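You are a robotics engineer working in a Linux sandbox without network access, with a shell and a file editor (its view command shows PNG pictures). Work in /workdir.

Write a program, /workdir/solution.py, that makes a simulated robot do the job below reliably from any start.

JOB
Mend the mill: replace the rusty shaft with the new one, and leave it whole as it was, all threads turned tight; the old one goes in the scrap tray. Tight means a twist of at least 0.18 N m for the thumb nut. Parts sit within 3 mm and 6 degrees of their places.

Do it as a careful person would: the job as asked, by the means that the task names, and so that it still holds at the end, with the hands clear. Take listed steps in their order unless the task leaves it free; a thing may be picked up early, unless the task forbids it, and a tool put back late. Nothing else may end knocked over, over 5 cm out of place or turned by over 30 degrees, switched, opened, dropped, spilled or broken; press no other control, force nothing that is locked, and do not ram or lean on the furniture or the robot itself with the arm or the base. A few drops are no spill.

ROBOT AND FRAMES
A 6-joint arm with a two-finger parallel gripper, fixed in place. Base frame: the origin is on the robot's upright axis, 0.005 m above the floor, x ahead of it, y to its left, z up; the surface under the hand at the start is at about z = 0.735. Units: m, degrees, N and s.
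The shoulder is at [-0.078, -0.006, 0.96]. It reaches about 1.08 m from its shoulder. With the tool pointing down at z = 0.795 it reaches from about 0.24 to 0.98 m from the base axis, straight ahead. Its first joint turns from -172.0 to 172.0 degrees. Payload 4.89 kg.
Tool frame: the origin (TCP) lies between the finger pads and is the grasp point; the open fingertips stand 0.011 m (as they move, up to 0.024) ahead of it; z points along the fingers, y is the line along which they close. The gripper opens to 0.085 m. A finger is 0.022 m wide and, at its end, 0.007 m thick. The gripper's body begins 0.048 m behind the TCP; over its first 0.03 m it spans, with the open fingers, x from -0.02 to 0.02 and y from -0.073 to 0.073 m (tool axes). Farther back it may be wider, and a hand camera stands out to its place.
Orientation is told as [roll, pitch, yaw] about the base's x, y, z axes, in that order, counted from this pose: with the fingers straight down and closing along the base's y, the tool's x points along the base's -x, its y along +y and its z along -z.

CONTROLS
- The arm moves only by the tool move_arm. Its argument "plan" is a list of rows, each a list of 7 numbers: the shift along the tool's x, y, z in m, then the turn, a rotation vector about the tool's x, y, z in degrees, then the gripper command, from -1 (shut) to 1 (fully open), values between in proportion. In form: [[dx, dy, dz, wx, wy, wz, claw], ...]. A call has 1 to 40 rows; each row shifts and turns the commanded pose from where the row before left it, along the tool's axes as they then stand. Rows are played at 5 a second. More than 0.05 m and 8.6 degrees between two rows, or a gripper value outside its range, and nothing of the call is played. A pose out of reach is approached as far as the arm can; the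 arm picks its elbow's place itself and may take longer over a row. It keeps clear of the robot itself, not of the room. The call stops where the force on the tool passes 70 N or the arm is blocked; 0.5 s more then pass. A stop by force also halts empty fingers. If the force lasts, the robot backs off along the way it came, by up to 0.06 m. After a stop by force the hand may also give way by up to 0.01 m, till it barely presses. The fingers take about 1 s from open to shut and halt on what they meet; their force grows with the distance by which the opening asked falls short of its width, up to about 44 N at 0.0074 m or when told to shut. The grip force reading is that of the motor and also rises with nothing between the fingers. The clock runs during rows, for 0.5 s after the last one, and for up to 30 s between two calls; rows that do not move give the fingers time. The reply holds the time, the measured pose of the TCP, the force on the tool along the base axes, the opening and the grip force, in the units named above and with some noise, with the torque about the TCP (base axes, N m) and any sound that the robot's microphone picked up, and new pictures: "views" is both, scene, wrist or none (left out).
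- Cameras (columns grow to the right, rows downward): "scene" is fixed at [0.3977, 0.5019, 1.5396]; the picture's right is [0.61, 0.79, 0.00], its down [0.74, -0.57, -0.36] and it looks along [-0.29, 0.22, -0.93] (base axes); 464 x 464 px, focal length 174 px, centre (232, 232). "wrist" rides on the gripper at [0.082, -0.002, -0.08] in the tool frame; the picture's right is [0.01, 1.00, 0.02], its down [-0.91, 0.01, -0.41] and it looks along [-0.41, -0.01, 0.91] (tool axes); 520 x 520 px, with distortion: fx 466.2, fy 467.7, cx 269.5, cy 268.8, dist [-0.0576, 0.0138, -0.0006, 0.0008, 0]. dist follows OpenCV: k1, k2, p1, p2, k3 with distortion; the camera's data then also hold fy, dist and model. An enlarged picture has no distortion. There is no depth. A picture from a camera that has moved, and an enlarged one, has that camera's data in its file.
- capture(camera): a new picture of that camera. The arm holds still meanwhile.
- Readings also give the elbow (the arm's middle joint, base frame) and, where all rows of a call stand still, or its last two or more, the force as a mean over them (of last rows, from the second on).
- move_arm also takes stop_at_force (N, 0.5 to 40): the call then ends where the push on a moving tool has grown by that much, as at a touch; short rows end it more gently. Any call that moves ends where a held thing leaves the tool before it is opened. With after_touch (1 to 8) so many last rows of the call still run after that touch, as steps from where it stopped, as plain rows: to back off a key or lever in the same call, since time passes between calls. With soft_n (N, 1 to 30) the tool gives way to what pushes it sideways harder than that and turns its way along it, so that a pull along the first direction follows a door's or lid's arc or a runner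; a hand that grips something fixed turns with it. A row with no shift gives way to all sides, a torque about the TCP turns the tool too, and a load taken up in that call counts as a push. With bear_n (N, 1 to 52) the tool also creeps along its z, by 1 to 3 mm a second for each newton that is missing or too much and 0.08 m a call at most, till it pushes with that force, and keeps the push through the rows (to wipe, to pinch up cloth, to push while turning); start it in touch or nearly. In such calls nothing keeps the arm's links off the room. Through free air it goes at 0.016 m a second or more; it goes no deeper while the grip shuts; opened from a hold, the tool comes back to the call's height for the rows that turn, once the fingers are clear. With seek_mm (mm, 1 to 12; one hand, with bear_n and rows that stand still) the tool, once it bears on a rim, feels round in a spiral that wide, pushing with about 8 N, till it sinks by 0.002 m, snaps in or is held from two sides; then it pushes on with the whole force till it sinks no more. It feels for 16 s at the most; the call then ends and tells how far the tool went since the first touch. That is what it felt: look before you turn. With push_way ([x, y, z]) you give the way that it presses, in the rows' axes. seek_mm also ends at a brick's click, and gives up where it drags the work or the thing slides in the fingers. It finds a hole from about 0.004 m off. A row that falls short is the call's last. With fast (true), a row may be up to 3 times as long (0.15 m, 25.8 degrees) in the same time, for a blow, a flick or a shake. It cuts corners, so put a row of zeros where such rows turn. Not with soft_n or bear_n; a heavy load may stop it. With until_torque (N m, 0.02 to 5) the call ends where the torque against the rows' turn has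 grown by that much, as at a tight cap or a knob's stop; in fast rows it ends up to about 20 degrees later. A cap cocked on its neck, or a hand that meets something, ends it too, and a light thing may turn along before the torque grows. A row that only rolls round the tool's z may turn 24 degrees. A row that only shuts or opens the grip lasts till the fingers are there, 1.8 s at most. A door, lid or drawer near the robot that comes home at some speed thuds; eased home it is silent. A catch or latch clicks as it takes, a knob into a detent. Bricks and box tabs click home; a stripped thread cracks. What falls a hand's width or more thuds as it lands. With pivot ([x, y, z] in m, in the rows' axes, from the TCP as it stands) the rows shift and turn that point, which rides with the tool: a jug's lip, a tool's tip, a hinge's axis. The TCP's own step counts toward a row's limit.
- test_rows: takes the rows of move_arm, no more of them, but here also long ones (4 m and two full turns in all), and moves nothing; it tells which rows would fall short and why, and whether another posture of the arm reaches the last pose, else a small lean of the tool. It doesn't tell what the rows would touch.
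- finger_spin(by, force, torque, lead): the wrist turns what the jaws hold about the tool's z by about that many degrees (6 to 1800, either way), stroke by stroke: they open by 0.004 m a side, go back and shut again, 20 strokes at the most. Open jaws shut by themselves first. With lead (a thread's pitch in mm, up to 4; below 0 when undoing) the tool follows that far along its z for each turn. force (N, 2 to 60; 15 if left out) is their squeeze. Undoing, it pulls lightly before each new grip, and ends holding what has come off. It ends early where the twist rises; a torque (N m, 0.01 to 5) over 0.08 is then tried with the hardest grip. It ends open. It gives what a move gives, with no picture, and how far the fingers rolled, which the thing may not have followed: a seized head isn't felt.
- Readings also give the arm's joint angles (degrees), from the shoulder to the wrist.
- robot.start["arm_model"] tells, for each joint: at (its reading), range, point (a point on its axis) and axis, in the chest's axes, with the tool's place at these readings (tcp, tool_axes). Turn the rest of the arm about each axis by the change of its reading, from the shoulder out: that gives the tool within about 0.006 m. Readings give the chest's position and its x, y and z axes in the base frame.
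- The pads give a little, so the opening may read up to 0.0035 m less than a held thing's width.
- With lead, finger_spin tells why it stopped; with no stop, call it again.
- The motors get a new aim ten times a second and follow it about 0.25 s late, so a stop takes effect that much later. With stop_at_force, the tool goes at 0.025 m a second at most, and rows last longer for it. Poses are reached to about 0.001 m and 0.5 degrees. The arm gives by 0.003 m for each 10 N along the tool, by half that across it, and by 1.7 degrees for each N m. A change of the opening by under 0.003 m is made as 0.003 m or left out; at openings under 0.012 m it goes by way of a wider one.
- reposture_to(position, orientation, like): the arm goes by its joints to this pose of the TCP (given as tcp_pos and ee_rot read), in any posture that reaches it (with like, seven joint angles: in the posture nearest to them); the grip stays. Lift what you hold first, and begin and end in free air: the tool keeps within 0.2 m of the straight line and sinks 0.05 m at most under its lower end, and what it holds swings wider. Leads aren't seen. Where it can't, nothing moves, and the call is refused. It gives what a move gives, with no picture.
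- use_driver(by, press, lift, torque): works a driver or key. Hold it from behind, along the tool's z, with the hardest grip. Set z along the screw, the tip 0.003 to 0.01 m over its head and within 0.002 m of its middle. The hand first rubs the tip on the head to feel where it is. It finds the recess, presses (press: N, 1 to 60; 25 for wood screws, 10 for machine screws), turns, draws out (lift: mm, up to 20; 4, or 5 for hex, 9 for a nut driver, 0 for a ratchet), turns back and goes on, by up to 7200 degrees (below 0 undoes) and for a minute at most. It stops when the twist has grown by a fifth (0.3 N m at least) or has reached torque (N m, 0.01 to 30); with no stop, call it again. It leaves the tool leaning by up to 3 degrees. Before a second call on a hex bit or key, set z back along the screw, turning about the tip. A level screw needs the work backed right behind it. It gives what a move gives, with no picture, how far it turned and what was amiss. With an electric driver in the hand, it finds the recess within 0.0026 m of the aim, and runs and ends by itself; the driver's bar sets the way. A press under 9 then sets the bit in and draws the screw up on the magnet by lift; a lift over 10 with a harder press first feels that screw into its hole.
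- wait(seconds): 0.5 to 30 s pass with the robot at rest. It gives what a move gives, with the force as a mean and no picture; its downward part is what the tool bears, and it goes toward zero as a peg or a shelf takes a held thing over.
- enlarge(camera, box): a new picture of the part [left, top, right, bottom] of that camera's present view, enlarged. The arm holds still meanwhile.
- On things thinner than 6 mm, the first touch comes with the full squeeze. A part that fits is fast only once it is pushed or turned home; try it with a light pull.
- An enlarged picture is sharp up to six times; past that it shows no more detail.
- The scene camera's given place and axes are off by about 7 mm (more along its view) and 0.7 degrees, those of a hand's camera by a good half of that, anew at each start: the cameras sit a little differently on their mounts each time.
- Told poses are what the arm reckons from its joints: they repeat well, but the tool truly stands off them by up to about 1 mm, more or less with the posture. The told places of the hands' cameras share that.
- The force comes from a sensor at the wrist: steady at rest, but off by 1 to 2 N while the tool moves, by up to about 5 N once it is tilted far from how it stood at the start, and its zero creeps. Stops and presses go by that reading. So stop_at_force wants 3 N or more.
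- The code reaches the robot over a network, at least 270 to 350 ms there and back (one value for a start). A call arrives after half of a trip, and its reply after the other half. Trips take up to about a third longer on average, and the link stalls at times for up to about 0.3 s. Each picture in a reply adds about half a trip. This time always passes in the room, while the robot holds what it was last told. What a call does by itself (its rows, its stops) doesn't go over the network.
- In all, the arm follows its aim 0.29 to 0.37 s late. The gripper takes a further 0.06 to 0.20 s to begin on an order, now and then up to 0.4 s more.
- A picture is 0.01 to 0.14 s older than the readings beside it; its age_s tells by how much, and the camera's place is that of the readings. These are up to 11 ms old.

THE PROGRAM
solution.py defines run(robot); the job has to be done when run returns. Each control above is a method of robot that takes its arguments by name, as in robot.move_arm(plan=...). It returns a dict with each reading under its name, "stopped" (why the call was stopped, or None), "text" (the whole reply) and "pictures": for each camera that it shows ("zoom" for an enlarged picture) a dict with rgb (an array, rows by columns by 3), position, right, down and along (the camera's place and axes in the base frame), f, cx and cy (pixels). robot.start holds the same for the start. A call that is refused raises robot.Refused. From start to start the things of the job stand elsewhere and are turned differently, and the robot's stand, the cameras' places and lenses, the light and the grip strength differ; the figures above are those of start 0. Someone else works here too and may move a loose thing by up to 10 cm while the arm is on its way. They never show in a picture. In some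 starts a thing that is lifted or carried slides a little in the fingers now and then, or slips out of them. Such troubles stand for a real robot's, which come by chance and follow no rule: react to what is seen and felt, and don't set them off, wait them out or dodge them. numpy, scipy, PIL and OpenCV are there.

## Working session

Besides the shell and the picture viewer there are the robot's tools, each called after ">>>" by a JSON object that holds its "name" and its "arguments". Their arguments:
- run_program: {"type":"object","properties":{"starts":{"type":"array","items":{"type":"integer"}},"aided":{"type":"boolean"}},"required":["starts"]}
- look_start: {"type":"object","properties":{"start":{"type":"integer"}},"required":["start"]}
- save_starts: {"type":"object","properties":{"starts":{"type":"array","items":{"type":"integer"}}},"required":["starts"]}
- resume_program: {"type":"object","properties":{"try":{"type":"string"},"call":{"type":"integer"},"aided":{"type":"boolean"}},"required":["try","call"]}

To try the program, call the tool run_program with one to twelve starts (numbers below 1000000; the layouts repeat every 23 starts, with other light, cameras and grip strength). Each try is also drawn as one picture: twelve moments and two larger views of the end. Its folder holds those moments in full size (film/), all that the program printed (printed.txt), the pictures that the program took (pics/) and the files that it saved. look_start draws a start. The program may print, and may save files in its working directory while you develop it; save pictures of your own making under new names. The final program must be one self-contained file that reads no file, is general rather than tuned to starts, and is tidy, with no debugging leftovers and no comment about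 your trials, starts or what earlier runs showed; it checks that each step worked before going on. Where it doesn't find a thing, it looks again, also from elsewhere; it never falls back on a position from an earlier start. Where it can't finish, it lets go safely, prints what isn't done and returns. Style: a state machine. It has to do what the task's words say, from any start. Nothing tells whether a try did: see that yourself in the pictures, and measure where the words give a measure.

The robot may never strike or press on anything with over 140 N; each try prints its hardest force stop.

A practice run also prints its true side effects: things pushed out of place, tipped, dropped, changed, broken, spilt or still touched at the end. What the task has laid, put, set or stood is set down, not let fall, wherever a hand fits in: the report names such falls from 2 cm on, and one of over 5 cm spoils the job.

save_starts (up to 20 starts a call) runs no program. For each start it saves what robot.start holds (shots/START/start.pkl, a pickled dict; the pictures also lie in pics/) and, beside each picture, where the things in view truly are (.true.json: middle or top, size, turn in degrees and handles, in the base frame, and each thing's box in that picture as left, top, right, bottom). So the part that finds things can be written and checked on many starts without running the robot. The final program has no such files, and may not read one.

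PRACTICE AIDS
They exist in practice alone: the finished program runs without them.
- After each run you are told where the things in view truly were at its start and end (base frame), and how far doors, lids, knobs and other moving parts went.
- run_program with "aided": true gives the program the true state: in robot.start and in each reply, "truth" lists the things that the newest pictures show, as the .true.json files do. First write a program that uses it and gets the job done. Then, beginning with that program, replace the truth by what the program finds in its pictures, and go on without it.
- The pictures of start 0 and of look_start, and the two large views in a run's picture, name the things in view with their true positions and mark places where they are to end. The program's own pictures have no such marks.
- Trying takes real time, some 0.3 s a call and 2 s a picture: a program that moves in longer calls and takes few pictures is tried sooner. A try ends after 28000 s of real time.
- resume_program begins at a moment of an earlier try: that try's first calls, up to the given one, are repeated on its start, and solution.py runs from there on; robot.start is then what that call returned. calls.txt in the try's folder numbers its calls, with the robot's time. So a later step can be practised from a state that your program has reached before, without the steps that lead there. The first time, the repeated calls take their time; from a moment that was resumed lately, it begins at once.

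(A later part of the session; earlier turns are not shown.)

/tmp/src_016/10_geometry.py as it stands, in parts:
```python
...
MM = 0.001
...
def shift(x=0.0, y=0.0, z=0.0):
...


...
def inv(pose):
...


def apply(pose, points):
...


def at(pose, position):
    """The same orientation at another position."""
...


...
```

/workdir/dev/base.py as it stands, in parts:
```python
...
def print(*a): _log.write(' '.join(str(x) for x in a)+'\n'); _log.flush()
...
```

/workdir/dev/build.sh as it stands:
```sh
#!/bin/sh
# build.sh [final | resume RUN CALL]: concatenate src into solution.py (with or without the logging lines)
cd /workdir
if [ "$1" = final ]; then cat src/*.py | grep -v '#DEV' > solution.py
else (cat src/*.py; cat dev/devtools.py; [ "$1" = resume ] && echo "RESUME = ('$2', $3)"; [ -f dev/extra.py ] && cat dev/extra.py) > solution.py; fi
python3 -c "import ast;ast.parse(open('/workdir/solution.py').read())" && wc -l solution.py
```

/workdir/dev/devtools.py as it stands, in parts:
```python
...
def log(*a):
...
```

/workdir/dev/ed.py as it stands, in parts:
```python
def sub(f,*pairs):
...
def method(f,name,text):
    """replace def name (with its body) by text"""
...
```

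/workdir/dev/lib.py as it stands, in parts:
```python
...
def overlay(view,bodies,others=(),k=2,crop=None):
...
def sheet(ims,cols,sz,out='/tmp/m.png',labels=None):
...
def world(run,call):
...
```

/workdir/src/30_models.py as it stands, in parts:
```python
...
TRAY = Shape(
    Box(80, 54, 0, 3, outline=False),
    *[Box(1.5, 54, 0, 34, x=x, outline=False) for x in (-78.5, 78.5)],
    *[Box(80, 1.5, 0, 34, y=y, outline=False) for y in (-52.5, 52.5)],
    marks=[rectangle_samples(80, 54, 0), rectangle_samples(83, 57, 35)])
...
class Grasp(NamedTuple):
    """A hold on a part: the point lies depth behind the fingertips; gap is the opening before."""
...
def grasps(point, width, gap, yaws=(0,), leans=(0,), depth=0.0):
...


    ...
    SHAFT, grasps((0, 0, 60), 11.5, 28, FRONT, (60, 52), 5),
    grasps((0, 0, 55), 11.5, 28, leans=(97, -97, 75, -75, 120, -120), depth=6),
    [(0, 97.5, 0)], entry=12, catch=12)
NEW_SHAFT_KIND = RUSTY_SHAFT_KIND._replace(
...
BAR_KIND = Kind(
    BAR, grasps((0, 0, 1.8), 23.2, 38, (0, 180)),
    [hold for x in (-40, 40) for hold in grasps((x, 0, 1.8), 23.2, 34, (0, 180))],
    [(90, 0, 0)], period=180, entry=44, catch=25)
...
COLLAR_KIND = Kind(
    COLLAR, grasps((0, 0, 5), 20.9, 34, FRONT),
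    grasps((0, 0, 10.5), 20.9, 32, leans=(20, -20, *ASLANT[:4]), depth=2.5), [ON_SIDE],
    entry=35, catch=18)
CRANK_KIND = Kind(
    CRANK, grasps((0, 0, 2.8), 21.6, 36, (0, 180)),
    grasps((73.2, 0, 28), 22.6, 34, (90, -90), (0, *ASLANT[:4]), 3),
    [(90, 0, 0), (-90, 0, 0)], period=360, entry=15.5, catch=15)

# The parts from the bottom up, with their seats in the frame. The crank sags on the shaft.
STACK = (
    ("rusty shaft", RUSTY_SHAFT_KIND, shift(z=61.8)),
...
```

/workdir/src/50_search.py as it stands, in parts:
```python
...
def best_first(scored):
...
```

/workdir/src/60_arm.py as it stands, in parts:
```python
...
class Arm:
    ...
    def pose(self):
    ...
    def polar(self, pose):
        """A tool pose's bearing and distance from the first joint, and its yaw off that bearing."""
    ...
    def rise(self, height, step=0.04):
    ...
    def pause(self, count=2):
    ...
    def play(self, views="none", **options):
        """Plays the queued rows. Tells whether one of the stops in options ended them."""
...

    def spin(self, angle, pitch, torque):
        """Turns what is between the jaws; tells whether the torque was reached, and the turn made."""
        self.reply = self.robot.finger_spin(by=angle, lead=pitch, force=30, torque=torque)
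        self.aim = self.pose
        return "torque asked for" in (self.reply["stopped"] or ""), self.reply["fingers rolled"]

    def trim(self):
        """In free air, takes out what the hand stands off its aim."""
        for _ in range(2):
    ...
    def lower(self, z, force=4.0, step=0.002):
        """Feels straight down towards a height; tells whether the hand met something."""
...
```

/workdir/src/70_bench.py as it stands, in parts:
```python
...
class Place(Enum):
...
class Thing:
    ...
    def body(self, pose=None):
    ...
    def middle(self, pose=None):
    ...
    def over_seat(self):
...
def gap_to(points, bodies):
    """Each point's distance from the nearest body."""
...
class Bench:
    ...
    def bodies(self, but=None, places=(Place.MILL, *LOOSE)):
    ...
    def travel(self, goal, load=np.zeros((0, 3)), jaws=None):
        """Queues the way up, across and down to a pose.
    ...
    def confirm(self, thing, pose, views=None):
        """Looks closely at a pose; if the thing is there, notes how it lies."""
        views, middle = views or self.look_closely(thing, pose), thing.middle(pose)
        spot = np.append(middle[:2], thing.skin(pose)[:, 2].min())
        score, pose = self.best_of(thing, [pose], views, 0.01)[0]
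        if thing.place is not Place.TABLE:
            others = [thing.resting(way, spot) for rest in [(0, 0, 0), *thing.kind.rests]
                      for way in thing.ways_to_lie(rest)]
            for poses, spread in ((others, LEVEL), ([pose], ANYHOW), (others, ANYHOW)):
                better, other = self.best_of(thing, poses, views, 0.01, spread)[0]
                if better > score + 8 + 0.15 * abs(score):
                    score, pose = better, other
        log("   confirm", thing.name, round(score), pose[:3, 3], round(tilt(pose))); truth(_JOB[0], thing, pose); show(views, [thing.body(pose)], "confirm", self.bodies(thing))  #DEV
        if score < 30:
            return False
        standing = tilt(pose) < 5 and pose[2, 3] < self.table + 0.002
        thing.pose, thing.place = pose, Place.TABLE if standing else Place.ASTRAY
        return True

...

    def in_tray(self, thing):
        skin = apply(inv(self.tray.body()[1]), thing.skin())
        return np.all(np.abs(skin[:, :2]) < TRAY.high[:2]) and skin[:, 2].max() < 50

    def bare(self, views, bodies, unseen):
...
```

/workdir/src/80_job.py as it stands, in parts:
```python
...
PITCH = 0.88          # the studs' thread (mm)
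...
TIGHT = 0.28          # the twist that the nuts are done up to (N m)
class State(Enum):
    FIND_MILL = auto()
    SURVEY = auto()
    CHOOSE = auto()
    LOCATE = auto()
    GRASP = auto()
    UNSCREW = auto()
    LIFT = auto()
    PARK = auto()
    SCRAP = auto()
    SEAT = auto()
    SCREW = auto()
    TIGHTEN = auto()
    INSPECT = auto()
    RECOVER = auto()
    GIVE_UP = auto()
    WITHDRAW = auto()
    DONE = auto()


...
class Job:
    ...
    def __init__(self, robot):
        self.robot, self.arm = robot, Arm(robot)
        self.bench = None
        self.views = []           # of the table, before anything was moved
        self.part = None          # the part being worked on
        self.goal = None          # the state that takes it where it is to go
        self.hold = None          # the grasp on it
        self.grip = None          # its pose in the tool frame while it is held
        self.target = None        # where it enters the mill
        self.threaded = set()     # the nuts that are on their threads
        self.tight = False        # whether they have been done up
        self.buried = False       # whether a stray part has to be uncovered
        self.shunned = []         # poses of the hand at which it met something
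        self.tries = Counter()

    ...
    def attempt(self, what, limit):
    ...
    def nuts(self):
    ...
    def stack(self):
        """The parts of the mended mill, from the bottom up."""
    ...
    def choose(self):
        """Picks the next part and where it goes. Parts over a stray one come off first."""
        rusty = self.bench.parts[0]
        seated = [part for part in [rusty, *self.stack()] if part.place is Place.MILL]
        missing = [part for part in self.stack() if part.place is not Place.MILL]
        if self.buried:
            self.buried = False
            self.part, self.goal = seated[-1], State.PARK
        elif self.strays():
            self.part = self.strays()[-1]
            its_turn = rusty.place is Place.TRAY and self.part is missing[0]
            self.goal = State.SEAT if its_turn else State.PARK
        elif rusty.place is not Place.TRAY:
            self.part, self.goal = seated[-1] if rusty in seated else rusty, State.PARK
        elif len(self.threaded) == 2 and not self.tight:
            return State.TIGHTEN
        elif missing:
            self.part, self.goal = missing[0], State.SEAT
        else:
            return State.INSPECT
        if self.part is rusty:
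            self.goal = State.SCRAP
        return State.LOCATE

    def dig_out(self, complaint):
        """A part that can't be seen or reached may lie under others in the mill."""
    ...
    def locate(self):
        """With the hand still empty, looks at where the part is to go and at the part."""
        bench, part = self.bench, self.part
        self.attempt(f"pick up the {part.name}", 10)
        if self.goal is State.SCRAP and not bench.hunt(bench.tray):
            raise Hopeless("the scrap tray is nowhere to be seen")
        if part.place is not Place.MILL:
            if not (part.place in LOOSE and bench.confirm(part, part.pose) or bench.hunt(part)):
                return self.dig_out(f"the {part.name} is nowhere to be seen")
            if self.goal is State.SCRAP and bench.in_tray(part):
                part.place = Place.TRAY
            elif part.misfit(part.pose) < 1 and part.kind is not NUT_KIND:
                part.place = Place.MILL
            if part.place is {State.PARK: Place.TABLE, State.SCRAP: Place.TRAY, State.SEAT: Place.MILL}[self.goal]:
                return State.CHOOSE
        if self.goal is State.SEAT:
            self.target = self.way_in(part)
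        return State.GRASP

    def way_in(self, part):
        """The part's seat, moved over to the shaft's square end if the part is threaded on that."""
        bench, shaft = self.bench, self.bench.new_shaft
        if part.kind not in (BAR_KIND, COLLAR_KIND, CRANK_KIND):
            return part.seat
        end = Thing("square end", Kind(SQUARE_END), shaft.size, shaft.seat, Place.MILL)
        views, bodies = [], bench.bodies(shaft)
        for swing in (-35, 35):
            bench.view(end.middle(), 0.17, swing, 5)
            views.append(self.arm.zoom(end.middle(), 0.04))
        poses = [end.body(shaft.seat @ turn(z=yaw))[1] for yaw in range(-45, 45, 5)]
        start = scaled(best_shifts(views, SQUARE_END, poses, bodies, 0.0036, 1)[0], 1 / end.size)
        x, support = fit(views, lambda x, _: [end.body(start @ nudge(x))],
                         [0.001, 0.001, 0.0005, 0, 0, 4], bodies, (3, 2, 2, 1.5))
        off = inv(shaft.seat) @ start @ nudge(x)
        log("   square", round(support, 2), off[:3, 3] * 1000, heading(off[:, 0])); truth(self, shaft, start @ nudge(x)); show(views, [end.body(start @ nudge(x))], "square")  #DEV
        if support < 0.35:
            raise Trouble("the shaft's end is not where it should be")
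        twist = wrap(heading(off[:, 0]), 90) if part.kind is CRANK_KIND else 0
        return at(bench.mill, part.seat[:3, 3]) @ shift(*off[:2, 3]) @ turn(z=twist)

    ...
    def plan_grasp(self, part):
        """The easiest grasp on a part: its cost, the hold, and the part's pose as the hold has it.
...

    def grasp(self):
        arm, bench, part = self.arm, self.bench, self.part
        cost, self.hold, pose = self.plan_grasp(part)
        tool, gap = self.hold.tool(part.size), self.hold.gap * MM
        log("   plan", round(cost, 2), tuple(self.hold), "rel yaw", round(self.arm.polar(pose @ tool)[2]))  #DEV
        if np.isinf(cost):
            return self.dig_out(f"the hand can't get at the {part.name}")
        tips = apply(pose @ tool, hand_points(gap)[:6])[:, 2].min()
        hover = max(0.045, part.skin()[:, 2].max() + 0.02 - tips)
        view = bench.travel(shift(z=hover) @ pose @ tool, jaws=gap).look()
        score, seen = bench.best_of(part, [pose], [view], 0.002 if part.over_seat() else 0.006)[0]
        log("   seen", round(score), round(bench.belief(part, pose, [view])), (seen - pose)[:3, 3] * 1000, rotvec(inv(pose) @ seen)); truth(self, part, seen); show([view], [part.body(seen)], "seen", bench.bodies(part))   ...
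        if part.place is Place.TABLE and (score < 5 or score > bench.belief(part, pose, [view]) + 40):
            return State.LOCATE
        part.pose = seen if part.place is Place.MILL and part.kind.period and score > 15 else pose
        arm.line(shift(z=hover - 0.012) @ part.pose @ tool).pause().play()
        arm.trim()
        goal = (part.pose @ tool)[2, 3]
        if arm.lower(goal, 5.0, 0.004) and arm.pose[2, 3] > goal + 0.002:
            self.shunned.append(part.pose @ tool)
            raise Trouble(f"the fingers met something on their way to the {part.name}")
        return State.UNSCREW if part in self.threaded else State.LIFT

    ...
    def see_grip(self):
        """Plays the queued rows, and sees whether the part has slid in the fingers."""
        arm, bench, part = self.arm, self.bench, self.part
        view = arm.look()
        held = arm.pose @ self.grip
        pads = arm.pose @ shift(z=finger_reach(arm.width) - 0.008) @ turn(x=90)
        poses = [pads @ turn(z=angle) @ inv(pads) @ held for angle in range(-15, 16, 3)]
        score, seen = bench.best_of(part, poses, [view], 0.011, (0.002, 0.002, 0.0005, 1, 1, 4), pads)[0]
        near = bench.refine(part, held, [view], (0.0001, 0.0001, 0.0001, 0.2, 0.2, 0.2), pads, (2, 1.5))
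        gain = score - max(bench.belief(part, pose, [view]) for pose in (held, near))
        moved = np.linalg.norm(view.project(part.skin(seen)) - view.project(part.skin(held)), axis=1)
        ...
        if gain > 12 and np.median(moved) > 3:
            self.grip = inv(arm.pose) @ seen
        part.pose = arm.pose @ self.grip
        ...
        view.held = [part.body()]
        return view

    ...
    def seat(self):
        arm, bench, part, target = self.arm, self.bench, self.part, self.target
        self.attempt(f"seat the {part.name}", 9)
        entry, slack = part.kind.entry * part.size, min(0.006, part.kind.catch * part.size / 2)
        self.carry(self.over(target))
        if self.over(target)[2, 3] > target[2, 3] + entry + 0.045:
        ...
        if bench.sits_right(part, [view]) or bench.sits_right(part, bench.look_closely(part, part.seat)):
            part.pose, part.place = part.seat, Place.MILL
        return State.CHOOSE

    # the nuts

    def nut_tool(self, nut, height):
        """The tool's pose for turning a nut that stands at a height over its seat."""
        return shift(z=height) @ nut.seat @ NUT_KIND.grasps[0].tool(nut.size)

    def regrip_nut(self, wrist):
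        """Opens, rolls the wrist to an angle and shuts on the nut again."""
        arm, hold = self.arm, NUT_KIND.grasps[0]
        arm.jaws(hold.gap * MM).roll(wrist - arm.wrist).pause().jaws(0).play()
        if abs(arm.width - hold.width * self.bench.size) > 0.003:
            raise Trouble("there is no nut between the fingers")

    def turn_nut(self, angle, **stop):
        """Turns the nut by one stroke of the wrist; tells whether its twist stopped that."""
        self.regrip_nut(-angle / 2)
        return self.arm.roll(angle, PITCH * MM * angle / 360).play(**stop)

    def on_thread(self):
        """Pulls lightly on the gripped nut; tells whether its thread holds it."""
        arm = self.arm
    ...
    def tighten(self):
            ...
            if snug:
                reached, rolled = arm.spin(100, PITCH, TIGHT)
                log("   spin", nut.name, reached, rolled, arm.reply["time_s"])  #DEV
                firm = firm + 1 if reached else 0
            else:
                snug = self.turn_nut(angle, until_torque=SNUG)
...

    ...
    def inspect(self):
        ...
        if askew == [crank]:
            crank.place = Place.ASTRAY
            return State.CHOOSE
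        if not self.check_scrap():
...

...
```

```bash
cd /workdir; ls runs | tail -30; cat dev/lib.py; du -sh runs; df -h /workdir | tail -1
```

```text
016_start13
016_start17
016_start4
017_start1
017_start17
017_start2
017_start4
018_start10
018_start14
018_start15
018_start16
018_start18
018_start24
018_start34
018_start36
018_start42
018_start6
018_start7
018_start9
019_start1
019_start10
019_start17
019_start6
019_start7
019_start9
020_start9
021_start6
021_start7
022_start6
022_start7
import json,pickle,glob,sys
from PIL import Image
for f in sorted(glob.glob('/workdir/src/*.py')): exec(compile(open(f).read(),f,'exec'))
np.set_printoptions(precision=3,suppress=True,linewidth=200)
def overlay(view,bodies,others=(),k=2,crop=None):
    im=cv2.resize(view.rgb,None,fx=k,fy=k,interpolation=cv2.INTER_CUBIC)
    im=(255*(im/255.)**.75).astype(np.uint8); allp=[]
    for sh,po in bodies:
        _,px,n=view.outline(sh,po,list(bodies)+list(others)); allp.append(px)
        for p in px: cv2.circle(im,tuple(int(round(v)) for v in ((p+.5)*k-.5)*8),9,(0,255,255),-1,cv2.LINE_AA,3)
    if crop and sum(map(len,allp)):
        p=np.vstack(allp)*k; c=(p.min(0)+p.max(0))/2; h=min(im.shape[0]/2,(p.max(0)-p.min(0)).max()/2+crop); c=c.clip(h,im.shape[0]-h)
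        im=im[int(c[1]-h):int(c[1]+h),int(c[0]-h):int(c[0]+h)]
    return np.ascontiguousarray(im[::-1,::-1])
def sheet(ims,cols,sz,out='/tmp/m.png',labels=None):
    W=Image.new('RGB',(cols*sz,-(-len(ims)//cols)*sz))
    for i,m in enumerate(ims):
        m=np.array(Image.fromarray(m).resize((sz,sz*m.shape[0]//m.shape[1]),Image.LANCZOS).convert('RGB'))
        if labels: cv2.putText(m,str(labels[i]),(3,14),0,.5,(255,255,0),1,cv2.LINE_AA)
        W.paste(Image.fromarray(m),(i%cols*sz,i//cols*sz))
    W.save(out)
exec(open('/workdir/dev/devtools.py').read())
np.set_printoptions(precision=3,suppress=True,linewidth=200,formatter=None)
def log(*a): print(*a)
def picviews(run,first,last):
    """wrist views from a run's pics folder (tool pose from the told mount)"""
    out=[]
    def pic(f):
        p=json.load(open(f[:-3]+'json')); p['rgb']=np.array(Image.open(f).convert('RGB')); return p
    fs=sorted(glob.glob(f'/workdir/runs/{run}/pics/*_wrist.png'))
    st=pickle.load(open('/workdir/shots/%s/start.pkl'%run.split('start')[1],'rb'))
    told=inv(tool_pose(st))@camera_pose(st['pictures']['wrist'])
    for f in fs[first:last]:
        p=pic(f); out.append(View(p,camera_pose(p)@inv(told),0.085,np.eye(4)))
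    return out
def world(run,call):
    class S: calls=0; truth=None
    _SPY[0]=S; R=load_replies(run); st,d=load_checkpoint(run,call)
    job=Job.__new__(Job); job.__dict__.update(d); _JOB[0]=job
    V=lambda i: View(R[i]['pictures'].get('wrist') or R[i]['pictures']['zoom'],tool_pose(R[i]),R[i]['gripper_width'],job.arm.mount)
    return job,job.bench,R,V
5.8G	runs
/dev/vda        252G  7.2G   74G   9% /
```

View /workdir/start0/pics/000_wrist.png

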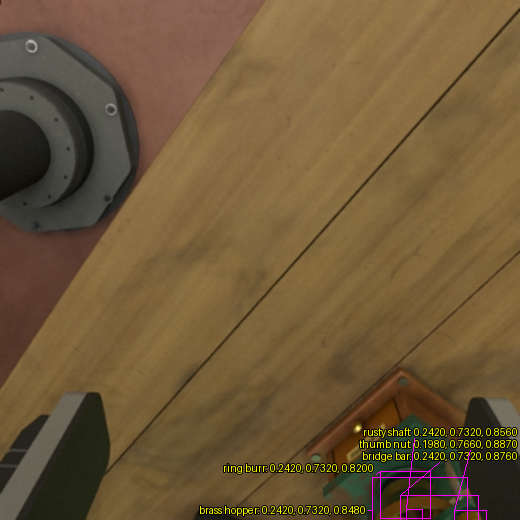

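View /workdir/start0/pics/000_scene.png

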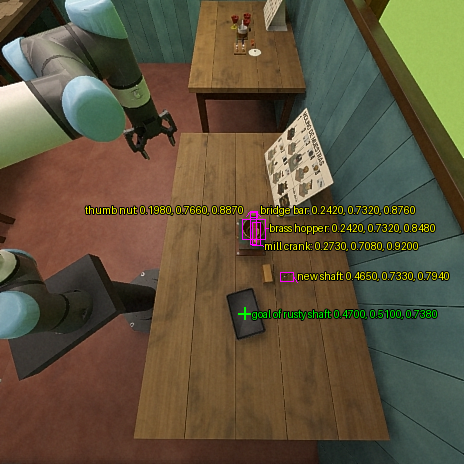

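```bash
cd /workdir && cat > /tmp/e.py <<'EOF'
import sys; sys.path.insert(0,'/workdir/dev'); sys.dont_write_bytecode=True
from ed import *
sub('30','''    grasps((0, 0, 55), 11.5, 28, leans=(97, -97, 75, -75, 120, -120), depth=6),
''','''    [hold for z, gap in ((55, 28), (72, 21), (92, 21))
     for hold in grasps((0, 0, z), 11.5, gap, leans=(97, -97, 75, -75, 120, -120), depth=5)],
''')
method('60','spin','''
    def spin(self, angle, pitch, torque):
        """Turns what is between the jaws; tells whether the torque was reached."""
        self.reply = self.robot.finger_spin(by=angle, lead=pitch, force=30, torque=torque)
        self.aim = self.pose
        log("   spin", self.reply["fingers rolled"], (self.reply["stopped"] or "")[:60], self.reply["time_s"])  #DEV
        return "torque asked for" in (self.reply["stopped"] or "")
''')
sub('80','''                reached, rolled = arm.spin(100, PITCH, TIGHT)
                log("   spin", nut.name, reached, rolled, arm.reply["time_s"])  #DEV
                firm = firm + 1 if reached else 0
''','''                firm = firm + 1 if arm.spin(100, PITCH, TIGHT) else 0
''',
'range(-15, 16, 3)','range(-24, 25, 3)',
'''    SEAT = auto()
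''','''    SEAT = auto()
    PRESS = auto()
''',
'''        if self.goal is State.SEAT:
            self.target = self.way_in(part)
''','''        if part.kind in ON_SHAFT and part.over_seat():
            self.goal = State.PARK
        if self.goal is State.SEAT:
            self.target = self.way_in(part)
''',
'''        if part.kind not in (BAR_KIND, COLLAR_KIND, CRANK_KIND):''','''        if part.kind not in ON_SHAFT:''',
'''            return self.dig_out(f"the hand can't get at the {part.name}")
''','''            return self.make_room()
''',
'''    def grasp(self):
''','''    def make_room(self):
        """A part that the hand can't get at is freed of its nearest neighbour on the table."""
        bench, part = self.bench, self.part
        self.attempt(f"get the hand to the {part.name}", 8)
        near = [(-gap_to(part.skin(), [other.body()]).min(), other) for other in self.stack()
                if other is not part and other.place is Place.TABLE]
        for closeness, other in best_first(near):
            if closeness > -0.05 and bench.confirm(other, other.pose):
                self.part, self.goal = other, State.PARK
                return State.GRASP
        return self.dig_out(f"the hand can't get at the {part.name}")

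    def grasp(self):
''',
'''            part.pose, part.place = part.seat, Place.MILL
        return State.CHOOSE

    # the nuts
''','''            part.pose, part.place = part.seat, Place.MILL
        return State.CHOOSE

    def press(self):
        """Presses the crank's hub home with the fingertips. One that stays high comes off again."""
        arm, crank, gap = self.arm, self.bench.parts[-1], 0.0125
        tool = min((at(self.bench.mill, crank.seat[:3, 3]) @ Grasp((0, 0, 12.4), gap / crank.size, 0, yaw).tool(crank.size)
                    for yaw in (0, 180)), key=lambda pose: abs(arm.polar(pose)[2]))
        self.bench.travel(shift(z=0.015) @ tool, jaws=gap).pause().play()
        arm.trim()
        self.pressed = any(arm.lower(tool[2, 3] - 0.004, force) and arm.pose[2, 3] < tool[2, 3] + 0.0014
                           for force in (4, 10))
        high = arm.pose[2, 3] - tool[2, 3]
        log("   pressed", self.pressed, round(high * 1000, 1))  #DEV
        arm.rise(0.009, 0.003).rise(0.02).play()
        if self.pressed:
            return State.CHOOSE
        self.attempt("press the crank home", 2)
        self.part, self.goal, crank.pose = crank, State.PARK, shift(z=max(0.0, high)) @ crank.seat
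        return State.GRASP

    # the nuts
''',
'''        else:
            return State.INSPECT
''','''        else:
            return State.INSPECT if self.pressed else State.PRESS
''',
'''        self.buried = False       #''','''        self.pressed = False      # whether the crank has been felt to be home
        self.buried = False       #''',
'''            crank.place = Place.ASTRAY
            return State.CHOOSE''','''            crank.place, self.pressed = Place.ASTRAY, False
            return State.CHOOSE''')
sub('30','''
# The parts from the bottom up''','''ON_SHAFT = (BAR_KIND, COLLAR_KIND, CRANK_KIND)

# The parts from the bottom up''')
sub('70','''        spot = np.append(middle[:2], thing.skin(pose)[:, 2].min())
        score''','''        spot = np.append(middle[:2], thing.skin(pose)[:, 2].min())
        floor = self.table + 0.003 * self.over_tray([middle])
        if spot[2] < floor + 0.008:
            pose, spot[2] = shift(z=floor - spot[2]) @ pose, floor
        score''',
'''    def in_tray(self, thing):
        skin = apply(inv(self.tray.body()[1]), thing.skin())
        return np.all(np.abs(skin[:, :2]) < TRAY.high[:2]) and skin[:, 2].max() < 50
''','''    def over_tray(self, points):
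        return np.all(np.abs(apply(inv(self.tray.body()[1]), points)[:, :2]) < TRAY.high[:2])

    def in_tray(self, thing):
        return self.over_tray(thing.skin()) and thing.skin()[:, 2].max() < self.table + 0.05
''')
EOF
python3 /tmp/e.py && dev/build.sh; grep -n "new shaft" runs/019_start7/log.txt | tail -20; ls runs/019_start7/ck | tail -5
```

```text
1929 solution.py
178:      T new shaft true-est(mill axes) [0.4, 0.1, 0.6] yaw -158 0.2 tilt 0 0 [0.748, 0.868]
179:GRASP new shaft t 476.2 call 141
182:      T new shaft true-est(mill axes) [0.4, 0.3, 0.6] yaw -158 -29.8 tilt 0 0 [0.748, 0.868]
183:LIFT new shaft t 486.3 call 144
185:      T new shaft true-est(mill axes) [-0.2, -0.7, 0.6] yaw -158 -29.7 tilt 0 0 [0.748, 0.868]
187:      T new shaft true-est(mill axes) [-0.1, -0.8, 1.2] yaw -158 -29.7 tilt 0 0.1 [0.76, 0.879]
188:SEAT new shaft t 491.4 call 147
191:RECOVER new shaft t 493.3 call 148
192:   FALLEN new shaft mill frame [139.0, -78.0, 14.0] tilt 97 tool [121.0, -13.0, 222.0]
193:CHOOSE new shaft t 495.6 call 150
194:LOCATE new shaft t 495.6 call 150
195:   search new shaft (0, 0, 0) -7 [0.7443 0.4109 0.7472]
196:   search new shaft (0, 97.5, 0) 94 [0.5438 0.5688 0.7679]
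197:   on mill new shaft [(-197, [0.476, 0.665, 0.818], 3), (-143, [0.522, 0.623, 0.825], 1), (-126, [0.577, 0.655, 0.844], 99)]
198:   confirm new shaft 124 [0.5433 0.5693 0.7679] 98
199:      T new shaft true-est(mill axes) [0.5, 0.1, 1.0] yaw 119 62.4 tilt 97 97.5 [0.731, 0.79]
200:GRASP new shaft t 546.5 call 157
202:!! TROUBLE Hopeless("the hand can't get at the new shaft")
203:GIVE_UP new shaft t 546.5 call 157
204:WITHDRAW new shaft t 546.5 call 157
144.pkl
147.pkl
148.pkl
150.pkl
157.pkl
```

```bash
cd /workdir && cat > /tmp/e.py <<'EOF'
import sys; sys.path.insert(0,'/workdir/dev'); sys.dont_write_bytecode=True
from ed import *
sub('30','''ON_SHAFT = (BAR_KIND''','''HUB_PRESSES = grasps((0, 0, 12.4), 12.5, 12.5, (0, 180))
ON_SHAFT = (BAR_KIND''')
sub('80','''        arm, crank, gap = self.arm, self.bench.parts[-1], 0.0125
        tool = min((at(self.bench.mill, crank.seat[:3, 3]) @ Grasp((0, 0, 12.4), gap / crank.size, 0, yaw).tool(crank.size)
                    for yaw in (0, 180)), key=lambda pose: abs(arm.polar(pose)[2]))
        self.bench.travel(shift(z=0.015) @ tool, jaws=gap).pause().play()
''','''        arm, bench, crank = self.arm, self.bench, self.bench.parts[-1]
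        tools = [at(bench.mill, crank.seat[:3, 3]) @ hold.tool(crank.size) for hold in HUB_PRESSES]
        tool = min(tools, key=lambda pose: abs(arm.polar(pose)[2]))
        bench.travel(shift(z=0.015) @ tool, jaws=HUB_PRESSES[0].gap * MM).pause().play()
''','''            crank.place, self.pressed = Place.ASTRAY, False
''','''            crank.place = Place.ASTRAY
''','''        self.attempt(f"seat the {part.name}", 9)
''','''        self.attempt(f"seat the {part.name}", 9)
        self.pressed = False
''')
EOF
python3 /tmp/e.py && dev/build.sh; cat > /tmp/t.py <<'EOF'
exec(open('/workdir/dev/lib.py').read())
job,b,R,V=world('019_start7',157)
import time;t=time.time()
c,h,p=job.plan_grasp(job.part); print(c,h,time.time()-t)
for o in job.stack():
    if o.place is Place.TABLE: print(o.name, gap_to(job.part.skin(),[o.body()]).min())
ims=[overlay(V(i),[job.part.body()],b.bodies(job.part),crop=120) for i in (156,157)]
sheet(ims,2,500)
job.goal=State.PARK
for o in job.nuts(): print(o.name, job.plan_grasp(o)[:2])
EOF
python3 /tmp/t.py
```

```text
1931 solution.py
15.772133056564009 Grasp(point=(0, 0, 92), width=11.5, gap=21, yaw=0, lean=-97, depth=5) 0.1025853157043457
ring burr 0.2360336282823371
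hopper 0.19804508862123962
bridge bar 0.05641445677486439
left nut 0.20528568508424824
right nut 0.01366067302447739
collar 0.13284411025751777
crank 0.07486071644558726
left nut (np.float64(0.19490744205282148), Grasp(point=(0, 0, 3.8), width=24.4, gap=35, yaw=90, lean=0, depth=0.0))
right nut (np.float64(inf), Grasp(point=(0, 0, 3.8), width=24.4, gap=35, yaw=90, lean=0, depth=0.0))
```

View /tmp/m.png

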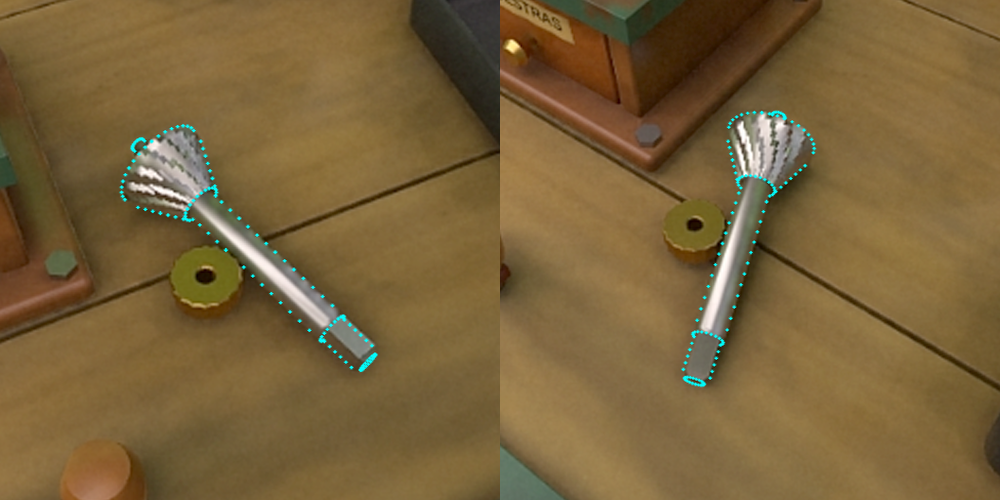

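```bash
cd /workdir && (nohup sh -c 'while true; do echo $(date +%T) $(free -m | sed -n 2p) $(pgrep -fc solution); sleep 60; done' > /tmp/mem.log 2>&1 &)
```

```text
(no output)
```

>>> {"name": "run_program", "arguments": {"starts": [7,26,28,31,37,38,39,41], "aided": true}}

```text
start 7: the program ran to its end; ended at 1221 s after 365 calls; force stops 0; side effects: none; picture: runs/023_start7/film.png
truly, at the start (base frame, m): new shaft middle [0.556, 0.577, 0.808], turned -158.0 degrees; ring burr middle [0.481, 0.671, 0.835], turned -48.0 degrees; brass hopper middle [0.481, 0.671, 0.863], turned -48.0 degrees; bridge bar middle [0.481, 0.671, 0.891], turned -48.0 degrees; mill crank middle [0.507, 0.642, 0.936], turned -48.0 degrees; thumb nut middle [0.443, 0.713, 0.904], turned -77.0 degrees; rusty shaft middle [0.481, 0.671, 0.871], turned -48.0 degrees; scrap tray top [0.676, 0.387, 0.752], turned -51.0 degrees; scrap tray middle [0.676, 0.387, 0.765], turned -51.0 degrees
truly, at the end (base frame, m): new shaft middle [0.481, 0.672, 0.871], turned -139.0 degrees; ring burr middle [0.481, 0.672, 0.835], turned -48.0 degrees; brass hopper middle [0.481, 0.671, 0.863], turned -49.0 degrees; bridge bar middle [0.481, 0.672, 0.891], turned 132.0 degrees; spacer collar middle [0.481, 0.672, 0.905], turned -48.0 degrees; mill crank middle [0.507, 0.643, 0.936], turned -49.0 degrees; thumb nut middle [0.443, 0.713, 0.902], turned 24.0 degrees; thumb nut middle [0.519, 0.63, 0.902], turned -34.0 degrees; rusty shaft middle [0.676, 0.385, 0.764], turned -140.0 degrees; scrap tray top [0.676, 0.387, 0.752], turned -51.0 degrees; scrap tray middle [0.676, 0.387, 0.765], turned -51.0 degrees; wooden block middle [0.723, 0.541, 0.763], turned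 -23.0 degrees
seat: the part left the fingers
The mill is mended and the rusty shaft lies in the scrap tray.

start 26: the program ran to its end; ended at 894 s after 242 calls; force stops 0; side effects: none; picture: runs/023_start26/film.png
truly, at the start (base frame, m): new shaft middle [0.645, 0.617, 0.795], turned -150.0 degrees; brass hopper middle [0.391, 0.717, 0.848], turned -38.0 degrees; bridge bar middle [0.392, 0.717, 0.876], turned -38.0 degrees; mill crank middle [0.422, 0.693, 0.92], turned -38.0 degrees; scrap tray top [0.622, 0.458, 0.74], turned -30.0 degrees; scrap tray middle [0.622, 0.458, 0.753], turned -30.0 degrees; wooden block middle [0.541, 0.684, 0.771], turned 48.0 degrees; grounds box middle [0.383, 0.706, 0.771], turned -38.0 degrees
truly, at the end (base frame, m): ring burr middle [0.497, 0.582, 0.749], turned -38.0 degrees; brass hopper middle [0.181, 0.582, 0.76], turned -38.0 degrees; bridge bar middle [0.272, 0.462, 0.741], turned -38.0 degrees; spacer collar middle [0.272, 0.537, 0.747], turned -38.0 degrees; mill crank middle [0.316, 0.582, 0.759], turned -38.0 degrees; thumb nut middle [0.242, 0.657, 0.744], turned 166.0 degrees; thumb nut middle [0.422, 0.521, 0.744], turned 44.0 degrees; rusty shaft middle [0.392, 0.461, 0.749], turned -128.0 degrees; scrap tray top [0.622, 0.458, 0.74], turned -30.0 degrees; scrap tray middle [0.622, 0.458, 0.753], turned -30.0 degrees; grounds box middle [0.383, 0.706, 0.771], turned -38.0 degrees; wooden block middle [0.541, 0.684, 0.771], turned 48.0 degrees
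scrap: could not lay the rusty shaft in the tray
Not done: the new shaft is not in the mill; the ring burr is not in the mill; the hopper is not in the mill; the bridge bar is not in the mill; the left nut is not in the mill; the right nut is not in the mill; the collar is not in the mill; the crank is not in the mill; the rusty shaft is not in the scrap tray; the nuts have not been tightened.

start 28: the program ran to its end; ended at 1305 s after 379 calls; force stops 0; side effects: none; picture: runs/023_start28/film.png
truly, at the start (base frame, m): new shaft middle [0.399, 0.606, 0.795], turned -53.0 degrees; ring burr middle [0.267, 0.738, 0.822], turned -42.0 degrees; brass hopper middle [0.267, 0.738, 0.85], turned -42.0 degrees; bridge bar middle [0.267, 0.738, 0.879], turned -42.0 degrees; mill crank middle [0.297, 0.712, 0.925], turned -42.0 degrees; thumb nut middle [0.225, 0.776, 0.89], turned -42.0 degrees; thumb nut middle [0.31, 0.7, 0.891], turned 20.0 degrees; scrap tray top [0.49, 0.473, 0.738], turned -23.0 degrees
truly, at the end (base frame, m): new shaft middle [0.268, 0.738, 0.859], turned -42.0 degrees; ring burr middle [0.267, 0.738, 0.822], turned -61.0 degrees; brass hopper middle [0.267, 0.738, 0.85], turned -40.0 degrees; bridge bar middle [0.268, 0.738, 0.879], turned -42.0 degrees; spacer collar middle [0.267, 0.737, 0.893], turned -40.0 degrees; mill crank middle [0.296, 0.712, 0.925], turned -42.0 degrees; thumb nut middle [0.225, 0.776, 0.89], turned 0.0 degrees; thumb nut middle [0.31, 0.7, 0.89], turned 114.0 degrees; rusty shaft middle [0.487, 0.471, 0.751], turned -114.0 degrees; scrap tray top [0.49, 0.473, 0.738], turned -23.0 degrees; scrap tray middle [0.49, 0.473, 0.753], turned -23.0 degrees
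The mill is mended and the rusty shaft lies in the scrap tray.

start 31: the program ran to its end; ended at 1242 s after 357 calls; force stops 0; side effects: none; picture: runs/023_start31/film.png
truly, at the start (base frame, m): new shaft middle [0.369, 0.56, 0.793], turned 52.0 degrees; brass hopper middle [0.381, 0.74, 0.848], turned -42.0 degrees; bridge bar middle [0.381, 0.74, 0.876], turned -42.0 degrees; mill crank middle [0.41, 0.714, 0.922], turned -42.0 degrees; scrap tray top [0.584, 0.474, 0.737], turned -50.0 degrees; scrap tray middle [0.584, 0.474, 0.752], turned -50.0 degrees
truly, at the end (base frame, m): new shaft middle [0.381, 0.74, 0.857], turned 49.0 degrees; ring burr middle [0.38, 0.74, 0.82], turned -41.0 degrees; brass hopper middle [0.381, 0.74, 0.848], turned -42.0 degrees; bridge bar middle [0.381, 0.741, 0.876], turned -41.0 degrees; spacer collar middle [0.381, 0.74, 0.891], turned -40.0 degrees; mill crank middle [0.41, 0.715, 0.922], turned -41.0 degrees; thumb nut middle [0.338, 0.778, 0.888], turned 83.0 degrees; thumb nut middle [0.423, 0.703, 0.888], turned 53.0 degrees; rusty shaft middle [0.582, 0.476, 0.75], turned 38.0 degrees; scrap tray top [0.584, 0.474, 0.737], turned -50.0 degrees; scrap tray middle [0.584, 0.474, 0.752], turned -50.0 degrees; wooden block middle [0.446, 0.585, 0.748], turned -43.0 degrees
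The mill is mended and the rusty shaft lies in the scrap tray.

start 37: the program ran to its end; ended at 869 s after 248 calls; force stops 0; side effects: none; picture: runs/023_start37/film.png
truly, at the start (base frame, m): new shaft middle [0.593, 0.546, 0.803], turned -161.0 degrees; ring burr middle [0.462, 0.582, 0.828], turned -50.0 degrees; brass hopper middle [0.462, 0.582, 0.854], turned -50.0 degrees; bridge bar middle [0.462, 0.582, 0.881], turned -50.0 degrees; spacer collar middle [0.463, 0.581, 0.895], turned -50.0 degrees; mill crank middle [0.486, 0.553, 0.924], turned -50.0 degrees; thumb nut middle [0.496, 0.541, 0.893], turned -101.0 degrees; rusty shaft middle [0.463, 0.581, 0.862], turned -50.0 degrees; scrap tray top [0.624, 0.31, 0.75], turned -46.0 degrees; grounds box middle [0.452, 0.573, 0.779], turned -50.0 degrees
truly, at the end (base frame, m): new shaft middle [0.593, 0.546, 0.803], turned -161.0 degrees; ring burr middle [0.237, 0.402, 0.757], turned -51.0 degrees; brass hopper middle [0.387, 0.327, 0.769], turned -51.0 degrees; bridge bar middle [0.252, 0.508, 0.75], turned -52.0 degrees; mill crank middle [0.372, 0.461, 0.767], turned -51.0 degrees; thumb nut middle [0.313, 0.552, 0.753], turned 76.0 degrees; rusty shaft middle [0.284, 0.657, 0.758], turned -142.0 degrees; scrap tray top [0.624, 0.31, 0.75], turned -46.0 degrees; grounds box middle [0.452, 0.573, 0.779], turned -50.0 degrees
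scrap: could not lay the rusty shaft in the tray
Not done: the new shaft is not in the mill; the ring burr is not in the mill; the hopper is not in the mill; the bridge bar is not in the mill; the left nut is not in the mill; the right nut is not in the mill; the collar is not in the mill; the crank is not in the mill; the rusty shaft is not in the scrap tray; the nuts have not been tightened.

start 38: the program ran to its end; ended at 880 s after 247 calls; force stops 0; side effects: none; picture: runs/023_start38/film.png
truly, at the start (base frame, m): new shaft middle [0.626, 0.661, 0.806], turned -23.0 degrees; ring burr middle [0.449, 0.701, 0.833], turned -42.0 degrees; brass hopper middle [0.449, 0.701, 0.859], turned -42.0 degrees; bridge bar middle [0.449, 0.701, 0.886], turned -42.0 degrees; mill crank middle [0.476, 0.676, 0.93], turned -42.0 degrees; scrap tray top [0.655, 0.421, 0.752], turned -30.0 degrees
truly, at the end (base frame, m): new shaft middle [0.626, 0.661, 0.806], turned -23.0 degrees; ring burr middle [0.388, 0.46, 0.76], turned -42.0 degrees; brass hopper middle [0.554, 0.581, 0.772], turned -42.0 degrees; bridge bar middle [0.239, 0.596, 0.753], turned -43.0 degrees; mill crank middle [0.374, 0.566, 0.77], turned -42.0 degrees; thumb nut middle [0.299, 0.656, 0.755], turned 110.0 degrees; rusty shaft middle [0.239, 0.491, 0.761], turned -131.0 degrees; scrap tray top [0.655, 0.421, 0.752], turned -30.0 degrees; grounds box middle [0.44, 0.691, 0.782], turned -42.0 degrees
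scrap: could not lay the rusty shaft in the tray
Not done: the new shaft is not in the mill; the ring burr is not in the mill; the hopper is not in the mill; the bridge bar is not in the mill; the left nut is not in the mill; the right nut is not in the mill; the collar is not in the mill; the crank is not in the mill; the rusty shaft is not in the scrap tray; the nuts have not been tightened.

start 39: the program ran to its end; ended at 1181 s after 351 calls; force stops 0; side effects: none; picture: runs/023_start39/film.png
truly, at the start (base frame, m): new shaft middle [0.6, 0.604, 0.804], turned -128.0 degrees; ring burr middle [0.421, 0.584, 0.83], turned -45.0 degrees; brass hopper middle [0.421, 0.584, 0.857], turned -45.0 degrees; bridge bar middle [0.421, 0.584, 0.884], turned -45.0 degrees; spacer collar middle [0.421, 0.583, 0.898], turned -45.0 degrees; mill crank middle [0.448, 0.557, 0.927], turned -45.0 degrees; thumb nut middle [0.382, 0.622, 0.896], turned 75.0 degrees; thumb nut middle [0.459, 0.546, 0.896], turned 178.0 degrees; rusty shaft middle [0.421, 0.583, 0.865], turned -45.0 degrees; scrap tray top [0.633, 0.301, 0.75], turned -65.0 degrees
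truly, at the end (base frame, m): new shaft middle [0.421, 0.583, 0.865], turned -134.0 degrees; ring burr middle [0.42, 0.583, 0.83], turned -45.0 degrees; brass hopper middle [0.421, 0.584, 0.857], turned -46.0 degrees; bridge bar middle [0.421, 0.583, 0.884], turned -45.0 degrees; spacer collar middle [0.422, 0.583, 0.897], turned -47.0 degrees; mill crank middle [0.448, 0.557, 0.927], turned -44.0 degrees; thumb nut middle [0.382, 0.622, 0.894], turned -92.0 degrees; thumb nut middle [0.459, 0.546, 0.894], turned 42.0 degrees; rusty shaft middle [0.635, 0.303, 0.762], turned 23.0 degrees; scrap tray top [0.633, 0.301, 0.75], turned -65.0 degrees; scrap tray middle [0.633, 0.301, 0.763], turned -65.0 degrees; wooden block middle [0.553, 0.441, 0.761], turned -31.0 degrees
The mill is mended and the rusty shaft lies in the scrap tray.

start 41: the program ran to its end; ended at 1453 s after 419 calls; force stops 0; side effects: none; picture: runs/023_start41/film.png
truly, at the start (base frame, m): new shaft middle [0.503, 0.53, 0.802], turned 70.0 degrees; ring burr middle [0.369, 0.575, 0.829], turned -46.0 degrees; brass hopper middle [0.369, 0.575, 0.855], turned -46.0 degrees; bridge bar middle [0.369, 0.575, 0.882], turned -46.0 degrees; spacer collar middle [0.369, 0.575, 0.896], turned -46.0 degrees; mill crank middle [0.395, 0.548, 0.926], turned -46.0 degrees; thumb nut middle [0.407, 0.536, 0.894], turned 123.0 degrees; rusty shaft middle [0.369, 0.575, 0.863], turned -46.0 degrees; scrap tray top [0.58, 0.32, 0.749], turned -65.0 degrees; grounds box middle [0.36, 0.566, 0.778], turned -46.0 degrees; wooden block middle [0.572, 0.476, 0.759], turned -58.0 degrees; scrap tray middle [0.58, 0.32, 0.763], turned -65.0 degrees
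truly, at the end (base frame, m): new shaft middle [0.369, 0.575, 0.863], turned 44.0 degrees; ring burr middle [0.369, 0.575, 0.829], turned -47.0 degrees; brass hopper middle [0.369, 0.575, 0.855], turned -46.0 degrees; bridge bar middle [0.369, 0.575, 0.882], turned 134.0 degrees; spacer collar middle [0.369, 0.574, 0.896], turned -47.0 degrees; mill crank middle [0.394, 0.548, 0.926], turned -46.0 degrees; thumb nut middle [0.332, 0.614, 0.893], turned 133.0 degrees; thumb nut middle [0.407, 0.536, 0.893], turned 85.0 degrees; rusty shaft middle [0.578, 0.32, 0.761], turned 25.0 degrees; scrap tray top [0.58, 0.32, 0.749], turned -65.0 degrees; scrap tray middle [0.58, 0.32, 0.763], turned -65.0 degrees; wooden block middle [0.572, 0.476, 0.759], turned -58.0 degrees
park: the part left the fingers
seat: the part left the fingers
The mill is mended and the rusty shaft lies in the scrap tray.
```

```bash
cd /workdir; awk 'NR%8==0' /tmp/mem.log | tail; for s in 7 26 28 31 37 38 39 41; do echo == $s; grep -E "tray" runs/023_start$s/log.txt | cut -c1-200 | head -8; done; grep -A12 "LOCATE bridge bar" runs/023_start7/log.txt | tail -16
```

```text
20:03:44 Mem: 3987 1988 1316 13 922 1998 1
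20:11:45 Mem: 3987 1415 2180 13 640 2572 1
== 7
   tray 198 (array([0.6740, 0.3866, 0.7474]), 129.40779164292408, array([1.0454, 1.0162, 0.9963]))
   tray 144 (array([0.6743, 0.3855, 0.7474]), 129.36015513800274, array([1.0319, 1.0206, 0.9940]))
   tray still there 24 [0.4 -0.8 0.0]
   tray still there 128 [-0.6 0.8 -0.0]
   tray still there 129 [0.3 -0.2 0.0]
== 26
   tray 277 (array([0.6216, 0.4584, 0.7362]), 150.37064723302413, array([1.0812, 1.0185, 0.8994]))
   tray 142 (array([0.6211, 0.4578, 0.7362]), 150.40497060104104, array([1.0523, 0.9981, 0.9962]))
   tray still there 18 [-70.3 -85.5 -0.0]
   tray still there 109 [69.4 85.1 -0.0]
   tray 144 (array([0.6211, 0.4578, 0.7362]), 150.45287956217282, array([1.0515, 1.0008, 0.9952]))
   tray still there 22 [-75.2 -81.5 0.0]
   tray still there 111 [74.3 81.0 -0.0]
   tray 142 (array([0.6211, 0.4581, 0.7362]), 150.41866655357836, array([1.0517, 0.9995, 0.9912]))
== 28
   tray 119 (array([0.4898, 0.4752, 0.7349]), 156.52204524509045, array([0.9462, 1.0011, 0.9965]))
   tray 136 (array([0.4930, 0.4730, 0.7349]), 156.66930583799746, array([0.9021, 1.0072, 1.0187]))
   tray still there 41 [-5.3 -0.2 0.0]
   tray still there 81 [6.4 0.8 0.0]
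   tray still there 118 [-3.9 1.3 -0.1]
== 31
   tray 380 (array([0.5819, 0.4744, 0.7319]), 129.94833553415003, array([1.0954, 0.9763, 1.0645]))
   tray 158 (array([0.5819, 0.4748, 0.7319]), 130.20078109007605, array([1.0988, 0.9869, 1.0086]))
   tray still there 21 [-63.3 -86.9 0.0]
   tray still there 142 [65.5 88.6 0.2]
   tray 156 (array([0.5819, 0.4741, 0.7319]), 130.1482806243938, array([1.0950, 0.9872, 1.0387]))
   tray still there 21 [0.3 1.3 0.0]
   tray still there 146 [-0.4 -0.8 0.1]
   tray still there 146 [-0.1 -0.3 0.0]
== 37
   tray 231 (array([0.6165, 0.3171, 0.7459]), 133.5718869433795, array([0.9401, 0.9798, 0.9784]))
   tray 123 (array([0.6230, 0.3092, 0.7459]), 133.81335056319122, array([1.0357, 0.9526, 1.0832]))
   tray still there 19 [-107.7 -60.1 0.0]
   tray still there 123 [107.1 60.2 -0.2]
   tray 126 (array([0.6231, 0.3094, 0.7459]), 133.7889873362787, array([1.0378, 0.9558, 1.0627]))
   tray still there 23 [-111.7 -55.6 0.0]
   tray still there 124 [111.4 55.5 -0.0]
   tray 126 (array([0.6235, 0.3092, 0.7459]), 133.7913166533851, array([1.0427, 0.9547, 1.0419]))
== 38
   tray 100 (array([0.6555, 0.4226, 0.7486]), 149.4654278442403, array([1.0795, 0.9072, 0.9205]))
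   tray 131 (array([0.6545, 0.4208, 0.7486]), 149.86273212382997, array([1.0733, 0.9240, 0.9208]))
   tray still there 21 [-87.7 -66.5 0.0]
   tray still there 104 [87.3 68.3 -0.0]
   tray 133 (array([0.6545, 0.4208, 0.7486]), 149.81342709948288, array([1.0709, 0.9227, 0.9374]))
   tray still there 19 [-88.7 -67.3 0.0]
   tray still there 103 [88.3 68.8 -0.0]
   tray 134 (array([0.6544, 0.4208, 0.7486]), 149.76611542577982, array([1.0720, 0.9242, 0.9467]))
== 39
   tray 144 (array([0.6320, 0.3014, 0.7458]), 115.083834082437, array([1.0555, 1.0265, 0.9444]))
   tray 166 (array([0.6331, 0.3020, 0.7458]), 115.33758657628968, array([1.0482, 1.0107, 0.9230]))
   tray still there 18 [1.5 1.1 -0.0]
   tray still there 126 [-2.4 -1.9 0.1]
   tray still there 136 [1.5 -0.1 0.1]
== 41
   tray 191 (array([0.5789, 0.3200, 0.7443]), 115.03349390122243, array([1.0828, 0.8873, 1.0435]))
   tray 123 (array([0.5781, 0.3194, 0.7443]), 115.12721698420236, array([1.0716, 0.8890, 1.0574]))
   tray still there 19 [-0.4 1.3 -0.0]
   tray still there 102 [1.2 -1.8 0.0]
   tray still there 102 [0.1 -0.2 0.0]
      T bridge bar true-est(mill axes) [0.9, 0.1, 0.6] yaw -48 -47.6 tilt 0 0 [0.748, 0.757]
   grip 129 gain 0 px 1.5 [0.1 0.4 -0.4] [-0.2 -0.0 -0.1] w 0.0236 
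--
LOCATE bridge bar t 611.7 call 188
   search bridge bar (0, 0, 0) 302 [0.2680 0.4892 0.7473]
   on mill bridge bar [(-181, [0.482, 0.673, 0.901], 15), (-48, [0.482, 0.67, 0.821], 3), (-28, [0.506, 0.682, 0.835], 89)]
   confirm bridge bar 286 [0.2683 0.4894 0.7473] 0
      T bridge bar true-est(mill axes) [0.1, -0.5, 1.3] yaw -45 135.3 tilt 0 0 [0.748, 0.757]
   square 0.9 [-0.2 0.5 -0.5] -38.55
      T new shaft true-est(mill axes) [-0.3, 0.2, 0.8] yaw -176 -86.4 tilt 0 0 [0.811, 0.931]
GRASP bridge bar t 671.7 call 199
   plan 1.93 ((0, 0, 1.8), 23.2, 38, 0, 0, 0.0) rel yaw 68
   seen 164 162 [-0.2 -0.1 0.1] [0.0 0.0 -0.0]
      T bridge bar true-est(mill axes) [0.2, -0.2, 1.2] yaw -45 135.3 tilt 0 0 [0.748, 0.757]
LIFT bridge bar t 683 call 202
   gripped 0.0236 [0.2 -0.1 0.4]
```

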